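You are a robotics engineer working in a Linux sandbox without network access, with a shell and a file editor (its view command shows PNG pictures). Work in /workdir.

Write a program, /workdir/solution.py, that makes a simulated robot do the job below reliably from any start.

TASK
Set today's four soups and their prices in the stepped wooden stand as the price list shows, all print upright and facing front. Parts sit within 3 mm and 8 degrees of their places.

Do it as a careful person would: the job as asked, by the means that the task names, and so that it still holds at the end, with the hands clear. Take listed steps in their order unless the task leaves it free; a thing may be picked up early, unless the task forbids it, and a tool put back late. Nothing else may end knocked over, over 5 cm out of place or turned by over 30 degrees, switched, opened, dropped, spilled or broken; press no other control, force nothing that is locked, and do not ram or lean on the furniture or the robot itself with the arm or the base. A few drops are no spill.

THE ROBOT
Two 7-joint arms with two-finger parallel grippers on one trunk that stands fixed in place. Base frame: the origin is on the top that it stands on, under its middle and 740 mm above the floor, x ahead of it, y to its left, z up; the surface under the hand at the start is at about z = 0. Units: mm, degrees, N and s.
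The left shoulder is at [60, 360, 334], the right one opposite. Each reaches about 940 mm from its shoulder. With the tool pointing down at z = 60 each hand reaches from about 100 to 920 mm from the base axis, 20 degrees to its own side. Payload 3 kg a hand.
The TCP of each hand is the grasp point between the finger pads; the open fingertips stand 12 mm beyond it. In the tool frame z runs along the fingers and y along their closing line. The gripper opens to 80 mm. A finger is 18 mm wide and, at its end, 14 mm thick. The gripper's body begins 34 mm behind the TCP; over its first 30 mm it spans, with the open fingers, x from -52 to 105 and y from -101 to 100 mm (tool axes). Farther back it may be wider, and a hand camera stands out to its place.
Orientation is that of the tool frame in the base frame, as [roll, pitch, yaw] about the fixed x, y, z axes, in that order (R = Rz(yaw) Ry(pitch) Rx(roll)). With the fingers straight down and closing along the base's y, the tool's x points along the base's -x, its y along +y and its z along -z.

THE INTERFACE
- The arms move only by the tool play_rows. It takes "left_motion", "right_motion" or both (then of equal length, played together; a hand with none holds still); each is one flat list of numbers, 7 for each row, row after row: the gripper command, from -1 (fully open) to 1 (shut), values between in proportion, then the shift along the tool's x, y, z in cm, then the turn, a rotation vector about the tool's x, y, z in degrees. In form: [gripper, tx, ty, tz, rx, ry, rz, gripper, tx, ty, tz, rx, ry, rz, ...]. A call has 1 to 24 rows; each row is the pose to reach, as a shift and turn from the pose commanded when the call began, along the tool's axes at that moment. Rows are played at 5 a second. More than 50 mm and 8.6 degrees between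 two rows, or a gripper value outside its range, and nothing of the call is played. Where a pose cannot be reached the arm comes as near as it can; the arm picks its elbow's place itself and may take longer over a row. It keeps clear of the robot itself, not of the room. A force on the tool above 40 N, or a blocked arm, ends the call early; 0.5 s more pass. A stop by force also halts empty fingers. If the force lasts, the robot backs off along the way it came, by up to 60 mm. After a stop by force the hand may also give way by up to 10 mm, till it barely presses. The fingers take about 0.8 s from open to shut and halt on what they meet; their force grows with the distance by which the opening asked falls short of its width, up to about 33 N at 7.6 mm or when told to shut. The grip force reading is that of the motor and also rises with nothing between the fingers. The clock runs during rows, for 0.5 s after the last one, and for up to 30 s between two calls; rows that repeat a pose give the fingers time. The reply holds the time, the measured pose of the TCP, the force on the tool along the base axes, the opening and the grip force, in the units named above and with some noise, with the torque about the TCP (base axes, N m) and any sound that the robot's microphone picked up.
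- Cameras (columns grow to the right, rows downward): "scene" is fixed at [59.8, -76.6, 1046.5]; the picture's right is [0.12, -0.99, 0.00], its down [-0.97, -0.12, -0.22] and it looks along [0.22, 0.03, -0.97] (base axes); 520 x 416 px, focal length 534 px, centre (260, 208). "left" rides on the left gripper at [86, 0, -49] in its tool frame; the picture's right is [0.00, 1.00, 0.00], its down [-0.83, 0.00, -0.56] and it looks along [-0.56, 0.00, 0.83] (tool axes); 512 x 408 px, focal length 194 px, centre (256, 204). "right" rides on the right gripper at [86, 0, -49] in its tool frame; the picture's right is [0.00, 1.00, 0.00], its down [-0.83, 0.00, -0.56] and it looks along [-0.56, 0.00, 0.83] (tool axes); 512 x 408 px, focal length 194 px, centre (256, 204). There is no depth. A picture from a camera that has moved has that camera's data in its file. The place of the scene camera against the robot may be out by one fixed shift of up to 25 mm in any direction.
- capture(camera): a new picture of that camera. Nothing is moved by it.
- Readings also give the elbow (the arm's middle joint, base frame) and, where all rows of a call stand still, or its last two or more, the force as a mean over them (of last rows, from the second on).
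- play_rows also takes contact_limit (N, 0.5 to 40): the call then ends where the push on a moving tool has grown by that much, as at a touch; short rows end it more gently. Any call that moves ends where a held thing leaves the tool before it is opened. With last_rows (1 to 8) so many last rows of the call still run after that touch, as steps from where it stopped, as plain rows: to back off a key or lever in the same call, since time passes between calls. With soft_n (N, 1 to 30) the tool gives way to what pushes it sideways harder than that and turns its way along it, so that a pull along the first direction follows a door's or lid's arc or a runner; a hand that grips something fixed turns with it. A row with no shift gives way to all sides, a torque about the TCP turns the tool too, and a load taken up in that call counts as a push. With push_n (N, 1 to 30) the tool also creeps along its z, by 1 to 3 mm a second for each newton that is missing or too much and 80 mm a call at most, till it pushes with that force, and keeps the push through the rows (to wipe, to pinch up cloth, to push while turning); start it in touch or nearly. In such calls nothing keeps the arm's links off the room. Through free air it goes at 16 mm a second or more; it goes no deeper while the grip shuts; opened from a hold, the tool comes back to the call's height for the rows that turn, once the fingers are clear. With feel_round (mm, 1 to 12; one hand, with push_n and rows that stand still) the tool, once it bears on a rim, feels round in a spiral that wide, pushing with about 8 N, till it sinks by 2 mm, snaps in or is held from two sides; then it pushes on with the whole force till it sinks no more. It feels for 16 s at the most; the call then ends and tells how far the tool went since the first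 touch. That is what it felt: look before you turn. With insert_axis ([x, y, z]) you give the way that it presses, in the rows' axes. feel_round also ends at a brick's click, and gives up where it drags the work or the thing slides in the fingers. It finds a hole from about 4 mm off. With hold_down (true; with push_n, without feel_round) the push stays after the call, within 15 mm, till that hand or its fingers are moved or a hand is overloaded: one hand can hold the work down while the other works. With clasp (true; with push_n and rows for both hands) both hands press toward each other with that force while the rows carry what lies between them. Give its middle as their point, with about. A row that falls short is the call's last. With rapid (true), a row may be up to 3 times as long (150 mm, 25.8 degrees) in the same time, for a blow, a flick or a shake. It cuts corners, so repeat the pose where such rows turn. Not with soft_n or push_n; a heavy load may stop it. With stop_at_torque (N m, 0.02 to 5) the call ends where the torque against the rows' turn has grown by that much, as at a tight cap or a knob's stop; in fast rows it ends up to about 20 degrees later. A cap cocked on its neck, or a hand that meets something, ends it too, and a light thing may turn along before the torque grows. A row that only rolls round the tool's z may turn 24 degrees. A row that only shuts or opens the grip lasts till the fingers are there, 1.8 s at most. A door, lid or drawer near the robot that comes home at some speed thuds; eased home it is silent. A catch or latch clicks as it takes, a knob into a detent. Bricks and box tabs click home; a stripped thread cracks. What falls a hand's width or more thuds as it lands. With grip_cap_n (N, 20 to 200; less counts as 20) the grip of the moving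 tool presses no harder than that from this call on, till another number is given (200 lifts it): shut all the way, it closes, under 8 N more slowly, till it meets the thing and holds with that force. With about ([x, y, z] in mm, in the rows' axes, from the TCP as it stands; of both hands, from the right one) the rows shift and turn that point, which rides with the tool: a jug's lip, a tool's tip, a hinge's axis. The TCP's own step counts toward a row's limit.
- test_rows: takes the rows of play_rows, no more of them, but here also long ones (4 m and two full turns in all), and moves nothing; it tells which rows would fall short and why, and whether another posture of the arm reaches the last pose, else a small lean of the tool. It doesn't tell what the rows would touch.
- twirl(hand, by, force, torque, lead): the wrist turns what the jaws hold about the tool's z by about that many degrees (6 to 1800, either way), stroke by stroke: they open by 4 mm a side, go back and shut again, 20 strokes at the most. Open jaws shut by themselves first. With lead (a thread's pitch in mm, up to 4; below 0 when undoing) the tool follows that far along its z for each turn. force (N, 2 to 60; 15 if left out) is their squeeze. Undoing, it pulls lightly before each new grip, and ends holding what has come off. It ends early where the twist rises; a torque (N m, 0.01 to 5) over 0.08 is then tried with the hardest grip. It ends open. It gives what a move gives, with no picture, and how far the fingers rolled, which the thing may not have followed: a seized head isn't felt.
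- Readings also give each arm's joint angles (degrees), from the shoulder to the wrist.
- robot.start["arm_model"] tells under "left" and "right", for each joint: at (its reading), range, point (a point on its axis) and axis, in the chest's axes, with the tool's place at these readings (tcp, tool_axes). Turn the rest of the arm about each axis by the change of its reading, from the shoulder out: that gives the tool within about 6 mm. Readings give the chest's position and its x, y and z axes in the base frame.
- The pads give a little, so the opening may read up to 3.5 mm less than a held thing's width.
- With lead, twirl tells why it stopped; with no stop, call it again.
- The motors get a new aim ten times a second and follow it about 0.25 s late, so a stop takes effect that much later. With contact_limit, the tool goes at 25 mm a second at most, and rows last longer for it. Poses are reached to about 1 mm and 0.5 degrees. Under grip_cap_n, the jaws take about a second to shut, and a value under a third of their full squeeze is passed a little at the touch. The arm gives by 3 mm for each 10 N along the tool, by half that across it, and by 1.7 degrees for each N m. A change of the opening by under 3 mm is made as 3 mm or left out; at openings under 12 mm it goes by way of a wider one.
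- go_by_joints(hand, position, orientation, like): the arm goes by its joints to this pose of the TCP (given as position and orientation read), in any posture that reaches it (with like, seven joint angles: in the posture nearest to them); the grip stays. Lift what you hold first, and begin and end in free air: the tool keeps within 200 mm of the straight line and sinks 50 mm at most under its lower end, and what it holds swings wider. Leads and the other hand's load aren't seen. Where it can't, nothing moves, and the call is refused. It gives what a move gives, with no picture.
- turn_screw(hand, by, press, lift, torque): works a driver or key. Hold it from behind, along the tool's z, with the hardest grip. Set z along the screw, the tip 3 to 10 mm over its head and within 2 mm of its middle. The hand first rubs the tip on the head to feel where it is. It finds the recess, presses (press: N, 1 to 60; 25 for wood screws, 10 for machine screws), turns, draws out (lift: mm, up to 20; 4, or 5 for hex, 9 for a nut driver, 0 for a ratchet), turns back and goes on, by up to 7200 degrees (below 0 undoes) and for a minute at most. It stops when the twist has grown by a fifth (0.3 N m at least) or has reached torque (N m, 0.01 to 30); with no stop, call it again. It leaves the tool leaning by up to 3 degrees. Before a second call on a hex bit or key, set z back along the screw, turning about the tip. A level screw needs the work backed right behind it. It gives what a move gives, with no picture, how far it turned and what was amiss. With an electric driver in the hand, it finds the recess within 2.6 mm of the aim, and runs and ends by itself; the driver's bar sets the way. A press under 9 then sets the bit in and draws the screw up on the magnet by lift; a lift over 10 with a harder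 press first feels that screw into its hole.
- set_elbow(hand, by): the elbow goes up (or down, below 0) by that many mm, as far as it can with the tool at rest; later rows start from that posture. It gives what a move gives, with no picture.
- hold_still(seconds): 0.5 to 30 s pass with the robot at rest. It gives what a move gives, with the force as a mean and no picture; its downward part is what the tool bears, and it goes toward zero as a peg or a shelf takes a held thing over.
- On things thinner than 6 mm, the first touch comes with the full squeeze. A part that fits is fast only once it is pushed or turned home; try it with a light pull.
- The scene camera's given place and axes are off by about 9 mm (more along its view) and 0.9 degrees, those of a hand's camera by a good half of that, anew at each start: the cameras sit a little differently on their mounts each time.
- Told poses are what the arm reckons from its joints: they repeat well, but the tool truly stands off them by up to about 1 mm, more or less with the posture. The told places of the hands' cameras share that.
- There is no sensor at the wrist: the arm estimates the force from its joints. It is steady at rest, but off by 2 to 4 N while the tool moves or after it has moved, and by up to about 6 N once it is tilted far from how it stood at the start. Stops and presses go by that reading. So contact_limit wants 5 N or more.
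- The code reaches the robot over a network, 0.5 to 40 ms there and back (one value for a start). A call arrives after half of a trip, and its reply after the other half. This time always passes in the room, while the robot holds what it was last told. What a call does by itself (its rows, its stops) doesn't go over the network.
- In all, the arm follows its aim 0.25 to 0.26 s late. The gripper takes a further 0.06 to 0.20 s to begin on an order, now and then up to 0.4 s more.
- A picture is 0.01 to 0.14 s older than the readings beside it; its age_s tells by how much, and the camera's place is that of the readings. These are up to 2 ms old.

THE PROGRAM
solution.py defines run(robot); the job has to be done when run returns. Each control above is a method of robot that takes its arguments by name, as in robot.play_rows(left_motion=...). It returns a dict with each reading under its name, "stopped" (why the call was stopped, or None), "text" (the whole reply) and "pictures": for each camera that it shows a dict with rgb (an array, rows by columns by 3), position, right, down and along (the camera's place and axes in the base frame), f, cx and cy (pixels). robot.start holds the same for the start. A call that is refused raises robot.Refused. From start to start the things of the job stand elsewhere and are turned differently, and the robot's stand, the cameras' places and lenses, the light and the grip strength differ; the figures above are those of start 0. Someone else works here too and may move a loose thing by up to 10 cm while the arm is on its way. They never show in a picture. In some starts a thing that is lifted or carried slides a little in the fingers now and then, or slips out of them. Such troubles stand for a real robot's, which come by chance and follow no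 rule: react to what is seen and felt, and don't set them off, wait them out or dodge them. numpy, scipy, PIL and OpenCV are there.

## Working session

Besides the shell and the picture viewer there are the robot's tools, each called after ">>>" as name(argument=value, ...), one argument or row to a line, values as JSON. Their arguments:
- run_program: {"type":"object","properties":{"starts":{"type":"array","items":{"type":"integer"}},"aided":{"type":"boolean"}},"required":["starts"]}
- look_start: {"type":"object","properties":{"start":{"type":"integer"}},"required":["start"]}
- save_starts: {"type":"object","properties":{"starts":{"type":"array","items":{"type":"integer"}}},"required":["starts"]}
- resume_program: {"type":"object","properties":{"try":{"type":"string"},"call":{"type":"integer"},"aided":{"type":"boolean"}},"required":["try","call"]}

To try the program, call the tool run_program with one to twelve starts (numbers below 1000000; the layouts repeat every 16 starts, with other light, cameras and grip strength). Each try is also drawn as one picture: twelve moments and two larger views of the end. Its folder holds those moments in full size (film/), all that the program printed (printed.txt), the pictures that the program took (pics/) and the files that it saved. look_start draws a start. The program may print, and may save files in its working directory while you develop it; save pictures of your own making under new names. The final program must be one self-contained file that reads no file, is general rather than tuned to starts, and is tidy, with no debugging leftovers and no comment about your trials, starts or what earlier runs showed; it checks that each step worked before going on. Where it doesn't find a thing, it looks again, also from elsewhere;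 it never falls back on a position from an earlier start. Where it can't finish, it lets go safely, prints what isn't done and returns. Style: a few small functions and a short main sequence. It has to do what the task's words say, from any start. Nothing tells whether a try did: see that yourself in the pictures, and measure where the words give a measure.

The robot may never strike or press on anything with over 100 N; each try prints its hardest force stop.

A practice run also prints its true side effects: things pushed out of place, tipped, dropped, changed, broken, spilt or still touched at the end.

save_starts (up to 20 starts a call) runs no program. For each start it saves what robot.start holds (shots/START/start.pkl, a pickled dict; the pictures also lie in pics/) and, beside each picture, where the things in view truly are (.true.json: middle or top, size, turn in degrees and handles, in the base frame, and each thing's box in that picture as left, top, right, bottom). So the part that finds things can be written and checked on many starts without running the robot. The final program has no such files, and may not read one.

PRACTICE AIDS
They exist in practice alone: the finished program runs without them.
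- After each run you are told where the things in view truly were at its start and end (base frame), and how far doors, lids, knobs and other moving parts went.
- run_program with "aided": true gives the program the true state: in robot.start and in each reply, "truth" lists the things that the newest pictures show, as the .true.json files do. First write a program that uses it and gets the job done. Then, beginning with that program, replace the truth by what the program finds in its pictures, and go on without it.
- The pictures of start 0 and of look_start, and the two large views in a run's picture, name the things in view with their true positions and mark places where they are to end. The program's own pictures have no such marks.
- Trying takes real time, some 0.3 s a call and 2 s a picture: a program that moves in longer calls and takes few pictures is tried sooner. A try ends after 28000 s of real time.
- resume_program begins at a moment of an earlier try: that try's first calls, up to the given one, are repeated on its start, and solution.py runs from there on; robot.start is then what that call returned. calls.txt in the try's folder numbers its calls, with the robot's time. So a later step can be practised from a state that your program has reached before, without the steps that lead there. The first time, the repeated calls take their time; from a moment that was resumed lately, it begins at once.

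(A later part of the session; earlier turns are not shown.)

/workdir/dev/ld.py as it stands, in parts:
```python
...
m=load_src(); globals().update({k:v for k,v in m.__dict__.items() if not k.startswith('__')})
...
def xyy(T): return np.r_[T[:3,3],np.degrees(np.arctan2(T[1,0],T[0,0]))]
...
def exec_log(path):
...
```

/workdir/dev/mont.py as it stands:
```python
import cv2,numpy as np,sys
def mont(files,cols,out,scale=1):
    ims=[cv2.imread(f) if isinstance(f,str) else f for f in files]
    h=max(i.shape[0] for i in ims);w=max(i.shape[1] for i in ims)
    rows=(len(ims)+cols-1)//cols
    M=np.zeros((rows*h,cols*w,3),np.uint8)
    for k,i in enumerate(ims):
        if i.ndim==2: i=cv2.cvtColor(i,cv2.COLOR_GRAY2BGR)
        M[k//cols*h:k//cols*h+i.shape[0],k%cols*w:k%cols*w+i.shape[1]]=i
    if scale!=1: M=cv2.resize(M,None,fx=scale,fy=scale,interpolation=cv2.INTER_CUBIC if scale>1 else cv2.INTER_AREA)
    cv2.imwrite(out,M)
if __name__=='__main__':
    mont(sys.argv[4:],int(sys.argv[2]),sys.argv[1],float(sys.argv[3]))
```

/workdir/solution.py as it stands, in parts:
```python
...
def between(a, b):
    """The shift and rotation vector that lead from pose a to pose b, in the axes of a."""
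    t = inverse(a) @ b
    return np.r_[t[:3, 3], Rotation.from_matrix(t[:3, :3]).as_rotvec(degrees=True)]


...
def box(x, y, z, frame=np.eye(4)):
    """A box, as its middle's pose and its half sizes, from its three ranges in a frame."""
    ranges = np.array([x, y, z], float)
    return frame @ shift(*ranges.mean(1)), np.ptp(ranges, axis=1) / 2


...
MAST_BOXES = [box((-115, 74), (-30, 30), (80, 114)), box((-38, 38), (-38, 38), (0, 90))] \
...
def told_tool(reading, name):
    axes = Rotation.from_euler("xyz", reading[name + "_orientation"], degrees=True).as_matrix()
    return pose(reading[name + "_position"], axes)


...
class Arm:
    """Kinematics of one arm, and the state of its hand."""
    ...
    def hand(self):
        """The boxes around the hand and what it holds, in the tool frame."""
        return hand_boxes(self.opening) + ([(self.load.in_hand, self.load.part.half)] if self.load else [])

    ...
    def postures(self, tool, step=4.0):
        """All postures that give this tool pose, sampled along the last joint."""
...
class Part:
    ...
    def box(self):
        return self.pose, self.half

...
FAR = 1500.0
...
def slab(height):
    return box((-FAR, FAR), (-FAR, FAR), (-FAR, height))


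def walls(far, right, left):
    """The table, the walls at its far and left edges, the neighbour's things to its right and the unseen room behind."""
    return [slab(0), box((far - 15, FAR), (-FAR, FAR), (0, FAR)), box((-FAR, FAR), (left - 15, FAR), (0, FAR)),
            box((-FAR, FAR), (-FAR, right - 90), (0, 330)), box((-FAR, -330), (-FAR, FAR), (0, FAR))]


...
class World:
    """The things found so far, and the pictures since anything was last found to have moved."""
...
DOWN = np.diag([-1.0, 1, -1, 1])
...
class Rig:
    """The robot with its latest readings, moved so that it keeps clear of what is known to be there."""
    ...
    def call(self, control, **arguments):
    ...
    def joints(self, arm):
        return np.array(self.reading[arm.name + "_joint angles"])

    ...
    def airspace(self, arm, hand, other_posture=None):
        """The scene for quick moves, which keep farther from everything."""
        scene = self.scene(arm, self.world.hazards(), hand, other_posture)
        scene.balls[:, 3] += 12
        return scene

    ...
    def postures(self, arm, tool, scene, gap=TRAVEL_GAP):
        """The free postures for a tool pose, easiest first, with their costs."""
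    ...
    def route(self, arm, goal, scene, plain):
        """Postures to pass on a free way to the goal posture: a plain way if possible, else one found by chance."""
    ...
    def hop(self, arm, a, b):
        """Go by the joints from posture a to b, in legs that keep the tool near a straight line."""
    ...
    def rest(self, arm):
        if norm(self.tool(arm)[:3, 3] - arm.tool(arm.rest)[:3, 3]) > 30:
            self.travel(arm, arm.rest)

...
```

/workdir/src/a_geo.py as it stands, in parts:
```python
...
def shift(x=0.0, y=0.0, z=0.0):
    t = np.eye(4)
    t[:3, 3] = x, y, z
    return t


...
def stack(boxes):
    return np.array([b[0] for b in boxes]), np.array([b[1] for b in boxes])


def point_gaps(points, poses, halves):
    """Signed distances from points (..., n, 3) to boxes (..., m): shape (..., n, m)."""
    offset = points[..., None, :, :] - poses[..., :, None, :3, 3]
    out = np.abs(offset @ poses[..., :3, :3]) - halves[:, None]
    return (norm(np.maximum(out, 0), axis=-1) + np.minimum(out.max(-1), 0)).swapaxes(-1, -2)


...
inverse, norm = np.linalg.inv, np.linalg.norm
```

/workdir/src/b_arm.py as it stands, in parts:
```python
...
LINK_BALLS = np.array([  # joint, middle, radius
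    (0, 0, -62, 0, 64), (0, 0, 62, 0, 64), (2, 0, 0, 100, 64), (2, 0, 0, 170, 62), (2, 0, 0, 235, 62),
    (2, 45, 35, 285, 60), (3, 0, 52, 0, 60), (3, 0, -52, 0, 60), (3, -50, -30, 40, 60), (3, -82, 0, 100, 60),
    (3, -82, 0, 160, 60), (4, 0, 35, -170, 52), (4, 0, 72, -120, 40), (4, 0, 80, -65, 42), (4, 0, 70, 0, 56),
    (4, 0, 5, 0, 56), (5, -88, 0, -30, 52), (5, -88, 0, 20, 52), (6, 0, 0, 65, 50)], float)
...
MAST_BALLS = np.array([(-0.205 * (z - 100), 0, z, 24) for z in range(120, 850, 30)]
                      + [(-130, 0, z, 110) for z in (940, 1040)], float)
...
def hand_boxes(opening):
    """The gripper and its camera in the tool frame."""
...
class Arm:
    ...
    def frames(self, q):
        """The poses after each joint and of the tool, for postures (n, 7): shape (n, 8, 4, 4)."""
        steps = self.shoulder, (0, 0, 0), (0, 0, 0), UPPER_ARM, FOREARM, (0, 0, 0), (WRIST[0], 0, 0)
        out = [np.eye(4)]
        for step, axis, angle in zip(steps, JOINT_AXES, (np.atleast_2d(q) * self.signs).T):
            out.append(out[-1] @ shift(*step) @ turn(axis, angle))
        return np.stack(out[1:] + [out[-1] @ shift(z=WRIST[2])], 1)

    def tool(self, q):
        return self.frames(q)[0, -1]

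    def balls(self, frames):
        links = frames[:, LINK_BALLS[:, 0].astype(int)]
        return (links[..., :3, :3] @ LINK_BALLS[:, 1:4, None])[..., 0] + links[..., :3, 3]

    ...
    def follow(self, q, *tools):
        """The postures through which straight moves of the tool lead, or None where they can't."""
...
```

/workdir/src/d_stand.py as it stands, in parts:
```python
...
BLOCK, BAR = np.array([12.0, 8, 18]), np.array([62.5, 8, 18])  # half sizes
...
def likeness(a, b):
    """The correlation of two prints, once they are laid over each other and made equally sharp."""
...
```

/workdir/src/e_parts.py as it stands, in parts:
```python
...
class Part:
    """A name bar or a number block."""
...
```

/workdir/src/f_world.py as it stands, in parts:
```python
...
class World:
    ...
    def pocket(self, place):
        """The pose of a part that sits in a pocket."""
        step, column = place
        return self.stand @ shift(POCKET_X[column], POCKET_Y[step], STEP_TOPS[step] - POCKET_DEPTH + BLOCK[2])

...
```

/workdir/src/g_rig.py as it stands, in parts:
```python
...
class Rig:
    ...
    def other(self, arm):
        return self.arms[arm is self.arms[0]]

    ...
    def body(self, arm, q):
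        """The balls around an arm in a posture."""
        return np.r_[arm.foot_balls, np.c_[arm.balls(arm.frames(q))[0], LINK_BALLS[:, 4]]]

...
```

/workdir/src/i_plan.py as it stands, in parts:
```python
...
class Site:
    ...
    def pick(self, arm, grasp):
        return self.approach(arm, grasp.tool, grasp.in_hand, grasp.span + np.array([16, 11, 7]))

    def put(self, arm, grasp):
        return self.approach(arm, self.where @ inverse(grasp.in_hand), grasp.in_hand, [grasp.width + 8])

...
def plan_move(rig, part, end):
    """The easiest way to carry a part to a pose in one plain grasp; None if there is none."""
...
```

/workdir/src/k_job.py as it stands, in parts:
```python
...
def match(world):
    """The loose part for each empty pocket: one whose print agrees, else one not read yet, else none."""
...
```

```bash
cd /workdir/dev; cat > t39.py <<'E'
from ld import *
m.note=lambda *a:None
st,D=pickle.load(open('../runs/019_start5/ref.pkl','rb'))
d,rig,w,view=exec_log('../runs/018_start5'); A={a.name:a for a in rig.arms}
print(st['pictures']['scene']['position'],rig.arms[1].low,rig.arms[1].high)
def info(arm,q):
    F=arm.frames(q); B=arm.balls(F)[0]; g=(norm(B[:,None]-MAST_BALLS[:,:3],axis=2)-LINK_BALLS[:,4:]-MAST_BALLS[:,3])
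    P,H=stack(hand_boxes(80)); hg=point_gaps(MAST_BALLS[:,:3],F[0,-1]@P,H)-MAST_BALLS[:,3:]
    return q.round().astype(int),F[0,-1,:3,3].round(),'link-mast %d (ball %d) hand-mast %d'%(g.min(),g.min(1).argmin(),hg.min())
for n,a,q,ok,x in D:
    if not ok: print(n,a.round(),*info(A[n],q))
S=d['states'][0]; w.stand=S['stand']; w.clutter=S['clutter']
for bar,P,sh,pr in S['parts']:
    p=Part(BAR if bar else BLOCK,P); p.sharp,p.print=sh,pr; w.parts.append(p)
M=m.match(w); mv=plan_move(rig,M[0,0],w.pocket((0,0))); print(mv.arm.name,*info(mv.arm,mv.pick.posture)); print(*info(mv.arm,mv.put.posture))
for pl in w.wanted:
    if pl[1]: print(pl,np.sort([likeness(w.wanted[pl],p.print) for p in w.parts])[::-1][:7].round(3),pl in M)
print([ (xyy(p.pose)[[0,1,3]].round(),p.sharp[0].round(2)) for p in w.parts if p not in M.values()])
E
python t39.py | cut -c1-250
```

```text
[  48.6 -887.3  628.9] [-164.  -99. -164.    6. -164.  -33. -209.] [164.  99. 164. 174. 164. 179. 119.]
left [ 62.  38. -10.  44.  15. 138.  48.] [  93   27   -8   59  -24  100 -106] [ 182. -292.  501.] link-mast 87 (ball 8) hand-mast 251
left [ 44. -20.   6. 144.  22.  48. -75.] [ 84  39   9  41 -25  99 -86] [ 155. -355.  482.] link-mast 62 (ball 7) hand-mast 282
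left [ 124   13 -102  153 -156  -32 -116] [275. 232. 153.] link-mast 205 (ball 7) hand-mast 241
[  76    8    0  138    0   33 -105] [ 173. -122.  153.] link-mast 130 (ball 15) hand-mast 126
(0, 2) [1.   1.   1.   1.   1.   1.   0.97] True
(0, 3) [1.   0.99 0.99 0.91 0.9  0.9  0.89] True
(0, 4) [1.   0.99 0.99 0.99 0.99 0.99 0.98] True
(1, 1) [0.99 0.99 0.82 0.82 0.81 0.8  0.79] True
(1, 2) [0.99 0.99 0.97 0.97 0.97 0.97 0.97] True
(1, 3) [1.   0.99 0.99 0.91 0.9  0.9  0.88] True
(1, 4) [1.   1.   1.   0.99 0.99 0.99 0.97] True
(2, 2) [0.99 0.99 0.98 0.97 0.97 0.97 0.97] True
(2, 3) [1.   1.   0.99 0.9  0.89 0.89 0.88] True
(2, 4) [1.   0.99 0.99 0.99 0.99 0.99 0.98] True
(3, 1) [1.   0.99 0.81 0.81 0.8  0.79 0.78] True
(3, 2) [0.92 0.88 0.88 0.87 0.87 0.87 0.87] False
(3, 3) [1.   1.   0.99 0.99 0.99 0.99 0.97] True
(3, 4) [1.   0.99 0.99 0.99 0.99 0.99 0.98] True
[(array([335., 205., -90.]), np.float64(0.88)), (array([ 291., -320.,  -93.]), np.float64(0.74)), (array([ 346., -430.,  -91.]), np.float64(0.75)), (array([ 358., -351., -143.]), np.float64(0.96))]
```

```bash
cd /workdir/dev; cat >> t39.py <<'E'
print('----')
def gaps_other(arm,q):
    o=rig.other(arm); F=arm.frames(q); B=arm.balls(F)[0]; O=rig.body(o,o.rest)
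    P,H=stack(hand_boxes(80)); hg=point_gaps(O[:,:3],F[0,-1]@P,H)-O[:,3:]
    return (norm(B[:,None]-O[:,:3],axis=2)-LINK_BALLS[:,4:]-O[:,3]).min().round(),hg.min().round()
G=sorted((min(gaps_other(A[n],q)),gaps_other(A[n],q),ok) for n,a,q,ok,x in D); print([(int(a),int(b),ok) for _,(a,b),ok in G[:14]])
for i in (83,93,104):
    s=d['shots'][i]; a=A[s['name']]; q=s['q'][rig.arms.index(a)]; path=a.follow(q,shift(z=-124)@a.tool(q))
    print(s['name'],*info(a,q),gaps_other(a,q)); print('  ',*info(a,path[-1]),gaps_other(a,path[-1]),a.tool(q)[:3,2])
p=[p for p in w.parts if p not in M.values()][-1]
mont([np.uint8(255*x) for x in (w.wanted[3,2],p.print,w.wanted[2,2],M[2,2].print)],4,'a.png',8)
E
python t39.py | sed -n '/----/,$p' | cut -c1-250; grep -n "play_rows\|test_rows" ../runs/018_start5/calls.txt | tail -3
```

```text
----
[(55, 28, True), (94, 28, True), (99, 30, True), (49, 31, True), (137, 33, True), (135, 35, True), (148, 35, True), (95, 36, True), (37, 47, True), (89, 39, True), (108, 43, True), (151, 43, True), (113, 44, True), (130, 46, True)]
right [ 45  54  38  75 -25  53 -46] [283. 372. 153.] link-mast 199 (ball 6) hand-mast 344 (np.float64(53.0), np.float64(65.0))
   [ 48  66  33  71 -28  44 -46] [283. 372.  29.] link-mast 183 (ball 6) hand-mast 335 (np.float64(73.0), np.float64(65.0)) [-0.13  0.17 -0.98]
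right [ 43  58  44  71 -40  67 -39] [299. 352. 153.] link-mast 204 (ball 6) hand-mast 342 (np.float64(52.0), np.float64(64.0))
   [ 46  69  39  67 -44  58 -38] [299. 352.  29.] link-mast 190 (ball 6) hand-mast 334 (np.float64(71.0), np.float64(67.0)) [ 0.  0. -1.]
right [ 43  56  42  76 -29  53 -43] [270. 374. 153.] link-mast 206 (ball 6) hand-mast 337 (np.float64(45.0), np.float64(52.0))
   [ 47  67  37  72 -33  45 -43] [270. 374.  29.] link-mast 189 (ball 6) hand-mast 328 (np.float64(67.0), np.float64(52.0)) [-0.13  0.17 -0.98]
683:683 1499.4 s play_rows
684:684 1499.4 s test_rows
685:685 1502.0 s play_rows
```

View /workdir/dev/a.png

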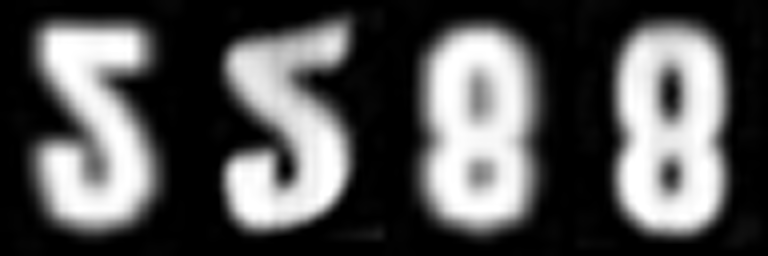

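```bash
cd /workdir; cat > dev/hook_x2.py <<'E'

def run(robot):
    r=robot.hold_still(seconds=0.5); T=told_tool(r,'right'); print(T[:3,3],r['right_joint angles'])
    def rows(goal,n):
        way=between(T,goal); return [v for p in np.linspace(0,1,n+1)[1:] for v in (0.2,*(way[:3]*p/10).tolist(),*(way[3:]*p).tolist())]
    for dz in (-15,-30):
        t=robot.test_rows(right_motion=rows(shift(z=dz)@T,2)); print({k:str(v)[:500] for k,v in t.items() if k!='pictures'})
    r=robot.play_rows(right_motion=rows(shift(z=-22)@T,3),contact_limit=8); print(r['right_position'],r['stopped'],r['right_wrist_force'],r['right_joint angles'])
E
cat src/*.py dev/hook_x2.py > solution.py; cd dev; cat > t40.py <<'E'
exec(open('t39.py').read().split("for n,a,q,ok,x in D")[0])
R=[]
for n,a,q,ok,x in D:
    arm=A[n]; Q=np.linspace(a,q,12); B=arm.balls(arm.frames(Q)); g=(norm(B[:,:,None]-MAST_BALLS[:,:3],axis=3)-LINK_BALLS[:,4:]-MAST_BALLS[:,3])
    R.append((int(g[-1].min()),int(g.min()),n,ok,g[-1].min(1).argmin(),B[-1,g[-1].min(1).argmin()].round(),q.round()))
for r in sorted(R,key=lambda r:r[0])[:12]: print(*r)
E
python t40.py | cut -c1-200
```

```text
[  48.6 -887.3  628.9] [-164.  -99. -164.    6. -164.  -33. -209.] [164.  99. 164. 174. 164. 179. 119.]
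45 45 right True 6 [ 31. -69. 488.] [ 93.  45. -25.  49.   8.  96. -86.]
46 46 left True 7 [ 54.  47. 441.] [  86.   54.  -16.   45.    3.   63. -132.]
54 54 right True 13 [ -6.  43. 690.] [ 83.  -3.   5. 104.  14.  92. -56.]
61 61 left True 7 [ 42.  78. 506.] [ 79.  46.  16.  43. -40.  74.  25.]
62 62 left False 7 [ 23.  98. 532.] [ 84.  39.   9.  41. -25.  99. -86.]
63 63 left True 16 [ 28. -45. 622.] [112. -21. -19. 137. -27.  35. -96.]
63 47 right True 13 [  1.   8. 735.] [ 95.  -8.  -6. 105.  21.  84.  -4.]
65 65 right True 14 [ 51. -81. 453.] [ 44. -37.  30. 160.   6.  34.  90.]
68 68 left True 7 [ 46.  83. 514.] [  81.   42.    2.   56.  -45.   38. -149.]
72 72 right True 14 [ 47. -95. 463.] [ 45. -42.  28. 162.   5.  26.  94.]
74 74 left True 15 [ 28. -37. 706.] [103. -13.  -6. 109. -27. 108.  13.]
77 77 right True 16 [ 39. -42. 641.] [ 74. -44.   9. 146. -44.  68.  99.]
```

>>> resume_program(
  try="runs/018_start5",
  call=683,
)

```text
start 5: the program ran to its end; ended at 1492 s after 4 calls; force stops 0; side effects: none; picture: runs/020_start5/film.png
truly, at the start (base frame, mm): price stand middle [279.0, -43.0, 44.0], turned -2.0 degrees; clam chowder name bar middle [529.0, 233.0, 18.0], turned 89.0 degrees; number one block middle [459.0, -478.0, 18.0], turned 108.0 degrees; number two block middle [358.0, -351.0, 18.0], turned -143.0 degrees; number nine block middle [308.0, -412.0, 18.0], turned -92.0 degrees; number nine block middle [364.0, -288.0, 18.0], turned 14.0 degrees; number eight block middle [484.0, -231.0, 18.0], turned 17.0 degrees; number four block middle [276.0, -212.0, 18.0], turned -117.0 degrees; number nine block middle [242.0, -295.0, 18.0], turned 120.0 degrees; tortilla name bar middle [415.0, 173.0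, 18.0], turned -125.0 degrees; number one block middle [165.0, -429.0, 18.0], turned 145.0 degrees; number zero block middle [294.0, -470.0, 18.0], turned 66.0 degrees; number four block middle [209.0, -241.0, 18.0], turned 92.0 degrees; number nine block middle [386.0, -470.0, 18.0], turned 59.0 degrees; black bean name bar middle [263.0, 210.0, 18.0], turned -118.0 degrees; number nine block middle [256.0, -516.0, 18.0], turned 53.0 degrees
truly, at the end (base frame, mm): price stand middle [279.0, -43.0, 44.0], turned -2.0 degrees; clam chowder name bar middle [529.0, 233.0, 18.0], turned 89.0 degrees; number one block middle [459.0, -478.0, 18.0], turned 108.0 degrees; number two block middle [358.0, -351.0, 18.0], turned -143.0 degrees; number nine block middle [308.0, -412.0, 18.0], turned -92.0 degrees; number nine block middle [364.0, -288.0, 18.0], turned 14.0 degrees; number eight block middle [484.0, -231.0, 18.0], turned 17.0 degrees; number four block middle [276.0, -212.0, 18.0], turned -117.0 degrees; number nine block middle [242.0, -295.0, 18.0], turned 120.0 degrees; tortilla name bar middle [415.0, 173.0, 18.0], turned -125.0 degrees; number one block middle [165.0, -429.0, 18.0], turned 145.0 degrees; number zero block middle [294.0, -470.0, 18.0], turned 66.0 degrees; number four block middle [209.0, -241.0, 18.0], turned 92.0 degrees; number nine block middle [386.0, -470.0, 18.0], turned 59.0 degrees; black bean name bar middle [247.0, 364.0, 8.0], turned 135.0 degrees; number nine block middle [256.0, -516.0, 18.0], turned 53.0 degrees
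[268.8 373.9  57.9] [46.3, 64.1, 37.3, 74.0, -31.6, 46.2, -42.8]
{'stopped': 'None', 'text': 'every row is in reach', 'every row is in reach': ''}
{'stopped': 'None', 'text': 'every row is in reach', 'every row is in reach': ''}
[268.9, 374.0, 35.4] None [0.1, 0.4, 1.0] [47.1, 66.4, 36.4, 72.6, -32.0, 44.9, -43.0]
```

```bash
cd /workdir; awk '$2>440 && $2<464' runs/018_start5/calls.txt | tr '\n' ';'; cat > dev/hook_x2.py <<'E'

def run(robot):
    r=robot.hold_still(seconds=0.5); T=told_tool(r,'left'); q=np.array(r['left_joint angles']); print(T[:3,3],q)
    import pickle
    arm=Arm('left',pickle.load(open('/workdir/runs/018_start5/log.pkl','rb'))['start'])
    goal=np.array([76,8,0,138,0,33,-105.])
    def go(b):
        t=arm.tool(b)
        try:
            r=robot.go_by_joints(hand='left',position=t[:3,3].tolist(),like=b.tolist(),orientation=Rotation.from_matrix(t[:3,:3]).as_euler('xyz',degrees=True).tolist())
            print('ok',b.round(),np.round(r['left_joint angles']),r['left_position']); return True
        except robot.Refused as e: print('no',b.round(),t[:3,3].round(),str(e)[:80])
    for f in (1,.75,.5,.25):
        if go(q+(goal-q)*f): break
    go(goal)
    print(arm.frames(np.linspace(q,goal,9))[:,-1,:3,3].round().tolist())
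E
cat src/*.py dev/hook_x2.py > solution.py
```

```text
208 441.1 s go_by_joints;209 444.5 s go_by_joints;210 445.5 s hold_still;211 445.5 s capture;212 445.6 s test_rows;213 451.0 s play_rows;214 452.3 s play_rows;215 454.6 s play_rows;216 461.7 s go_by_joints;217 462.7 s hold_still;218 462.7 s capture;219 462.7 s test_rows;
```

>>> resume_program(
  try="runs/018_start5",
  call=215,
)

```text
start 5: the program ran to its end; ended at 446 s after 6 calls; force stops 0; side effects: pb name is still touched; picture: runs/021_start5/film.png
truly, at the start (base frame, mm): price stand middle [279.0, -43.0, 44.0], turned -2.0 degrees; clam chowder name bar middle [529.0, 233.0, 18.0], turned 89.0 degrees; number one block middle [459.0, -478.0, 18.0], turned 108.0 degrees; number two block middle [358.0, -351.0, 18.0], turned -143.0 degrees; number nine block middle [308.0, -412.0, 18.0], turned -92.0 degrees; number nine block middle [364.0, -288.0, 18.0], turned 14.0 degrees; number eight block middle [484.0, -231.0, 18.0], turned 17.0 degrees; number four block middle [276.0, -212.0, 18.0], turned -117.0 degrees; number nine block middle [242.0, -295.0, 18.0], turned 120.0 degrees; tortilla name bar middle [415.0, 173.0, 18.0], turned -125.0 degrees; number one block middle [165.0, -429.0, 18.0], turned 145.0 degrees; number zero block middle [294.0, -470.0, 18.0], turned 66.0 degrees; number four block middle [209.0, -241.0, 18.0], turned 92.0 degrees; number nine block middle [386.0, -470.0, 18.0], turned 59.0 degrees; black bean name bar middle [263.0, 210.0, 18.0], turned -118.0 degrees; number nine block middle [256.0, -516.0, 18.0], turned 53.0 degrees
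truly, at the end (base frame, mm): price stand middle [279.0, -43.0, 44.0], turned -2.0 degrees; clam chowder name bar middle [529.0, 233.0, 18.0], turned 89.0 degrees; number one block middle [459.0, -478.0, 18.0], turned 108.0 degrees; number two block middle [358.0, -351.0, 18.0], turned -143.0 degrees; number nine block middle [308.0, -412.0, 18.0], turned -92.0 degrees; number nine block middle [364.0, -288.0, 18.0], turned 14.0 degrees; number eight block middle [484.0, -231.0, 18.0], turned 17.0 degrees; number four block middle [276.0, -212.0, 18.0], turned -117.0 degrees; number nine block middle [242.0, -295.0, 18.0], turned 120.0 degrees; tortilla name bar middle [415.0, 173.0, 18.0], turned -125.0 degrees; number one block middle [165.0, -429.0, 18.0], turned 145.0 degrees; number zero block middle [294.0, -470.0, 18.0], turned 66.0 degrees; number four block middle [209.0, -241.0, 18.0], turned 92.0 degrees; number nine block middle [386.0, -470.0, 18.0], turned 59.0 degrees; black bean name bar middle [315.0, 44.0, 131.0], turned -94.0 degrees; number nine block middle [256.0, -516.0, 18.0], turned 53.0 degrees
[274.5 232.  153.5] [ 124.2   15.  -102.5  153.6 -152.5  -32.6 -120. ]
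no [  76.    8.    0.  138.    0.   33. -105.] [ 181. -125.  158.] it found no way there; nothing moved
no [  88.   10.  -26.  142.  -38.   17. -109.] [ 294. -100.  153.] it found no way there; nothing moved
no [ 100.   12.  -51.  146.  -76.    0. -112.] [331. -42. 146.] it found no way there; nothing moved
ok [ 112.   13.  -77.  150. -114.  -16. -116.] [ 111.   13.  -75.  149. -118.  -16. -112.] [314.4, 70.1, 135.3]
no [  76.    8.    0.  138.    0.   33. -105.] [ 181. -125.  158.] it found no way there; nothing moved
[[274.0, 232.0, 153.0], [296.0, 147.0, 139.0], [315.0, 70.0, 135.0], [327.0, 6.0, 139.0], [331.0, -42.0, 146.0], [321.0, -77.0, 151.0], [294.0, -100.0, 153.0], [248.0, -115.0, 154.0], [181.0, -125.0, 158.0]]
```

```bash
cd /workdir; cat > dev/hook_ref.py <<'E'

import pickle
def run(robot):
    rig=Rig(robot,World()); w=rig.world
    w.hazards=lambda: walls(695, -560, 545) + MAST_BOXES + [slab(110), box((470, FAR), (-FAR, FAR), (0, 290))]
    rows = [float(value) for k in range(1, 5) for value in (-1, 2 * k, 0, -4 * k, 0, 0, 0)]
    rig.call("play_rows", left_motion=rows, right_motion=rows)
    for a in rig.arms: rig.rest(a)
    D=[]
    for arm in rig.arms[::-1]:
        rig.rest(rig.other(arm)); sc=rig.airspace(arm,arm.hand()); s=np.sign(arm.shoulder[1])
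        for z in (160,260):
          for k,x in enumerate((340,260,180)):
            line=''
            for y in (150,75,0,-75,-150,-225,-300)[::1-2*(k%2)]:
                Q,c=rig.postures(arm,shift(x,s*y,z)@DOWN,sc)
                if not len(Q): r='.'
                else:
                    try:
                        a=rig.joints(arm)
                        for q in rig.route(arm,Q[0],rig.airspace(arm,arm.hand(),rig.joints(rig.other(arm))),True): rig.hop(arm,rig.joints(arm),q)
                        r='+'
                    except NoWay as e: r='N' if 'refused' in str(e) else '?'
                    D.append((arm.name,a,Q[0],r=='+',rig.joints(arm)))
                line=line+r if k%2==0 else r+line
            print(arm.name,z,x,line)
    pickle.dump((dict(robot.start),D),open('ref.pkl','wb'))
E
cat src/*.py dev/hook_ref.py > solution.py
```

```text
(no output)
```

>>> run_program(
  starts=[5],
  aided=true,
)

```text
start 5: the program ran to its end; ended at 136 s after 88 calls; force stops 0; side effects: none; picture: runs/022_start5/film.png
truly, at the start (base frame, mm): price stand middle [279.0, -43.0, 44.0], turned -2.0 degrees; clam chowder name bar middle [529.0, 233.0, 18.0], turned 89.0 degrees; number one block middle [459.0, -478.0, 18.0], turned 108.0 degrees; number two block middle [358.0, -351.0, 18.0], turned -143.0 degrees; number nine block middle [308.0, -412.0, 18.0], turned -92.0 degrees; number nine block middle [364.0, -288.0, 18.0], turned 14.0 degrees; number eight block middle [484.0, -231.0, 18.0], turned 17.0 degrees; number four block middle [276.0, -212.0, 18.0], turned -117.0 degrees; number nine block middle [242.0, -295.0, 18.0], turned 120.0 degrees; tortilla name bar middle [415.0, 173.0, 18.0], turned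 -125.0 degrees; number one block middle [165.0, -429.0, 18.0], turned 145.0 degrees; number zero block middle [294.0, -470.0, 18.0], turned 66.0 degrees; number four block middle [209.0, -241.0, 18.0], turned 92.0 degrees; number nine block middle [386.0, -470.0, 18.0], turned 59.0 degrees; black bean name bar middle [263.0, 210.0, 18.0], turned -118.0 degrees; number nine block middle [256.0, -516.0, 18.0], turned 53.0 degrees
truly, at the end (base frame, mm): price stand middle [279.0, -43.0, 44.0], turned -2.0 degrees; clam chowder name bar middle [529.0, 233.0, 18.0], turned 89.0 degrees; number one block middle [459.0, -478.0, 18.0], turned 108.0 degrees; number two block middle [358.0, -351.0, 18.0], turned -143.0 degrees; number nine block middle [308.0, -412.0, 18.0], turned -92.0 degrees; number nine block middle [364.0, -288.0, 18.0], turned 14.0 degrees; tomato basil name bar middle [124.0, 178.0, 18.0], turned -64.0 degrees; number eight block middle [484.0, -231.0, 18.0], turned 17.0 degrees; number four block middle [276.0, -212.0, 18.0], turned -117.0 degrees; number nine block middle [242.0, -295.0, 18.0], turned 120.0 degrees; tortilla name bar middle [415.0, 173.0, 18.0], turned -125.0 degrees; number one block middle [165.0, -429.0, 18.0], turned 145.0 degrees; number zero block middle [294.0, -470.0, 18.0], turned 66.0 degrees; number four block middle [209.0, -241.0, 18.0], turned 92.0 degrees; number nine block middle [386.0, -470.0, 18.0], turned 59.0 degrees; black bean name bar middle [263.0, 210.0, 18.0], turned -118.0 degrees
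left 160 340 +++++++
left 160 260 ++++++N
left 160 180 .++++..
left 260 340 +++++++
left 260 260 +++++++
left 260 180 .++++N.
right 160 340 +++++++
right 160 260 +++++++
right 160 180 .++++..
right 260 340 +++++++
right 260 260 +++++++
right 260 180 .++++N.
```

```bash
cd /workdir && wc -l src/*.py dev/hook_log.py
```

```text
  104 src/a_geo.py
  136 src/b_arm.py
  225 src/c_see.py
  114 src/d_stand.py
  137 src/e_parts.py
   82 src/f_world.py
  217 src/g_rig.py
  137 src/h_survey.py
  162 src/i_plan.py
  114 src/j_handle.py
  104 src/k_job.py
   39 dev/hook_log.py
 1571 total
```

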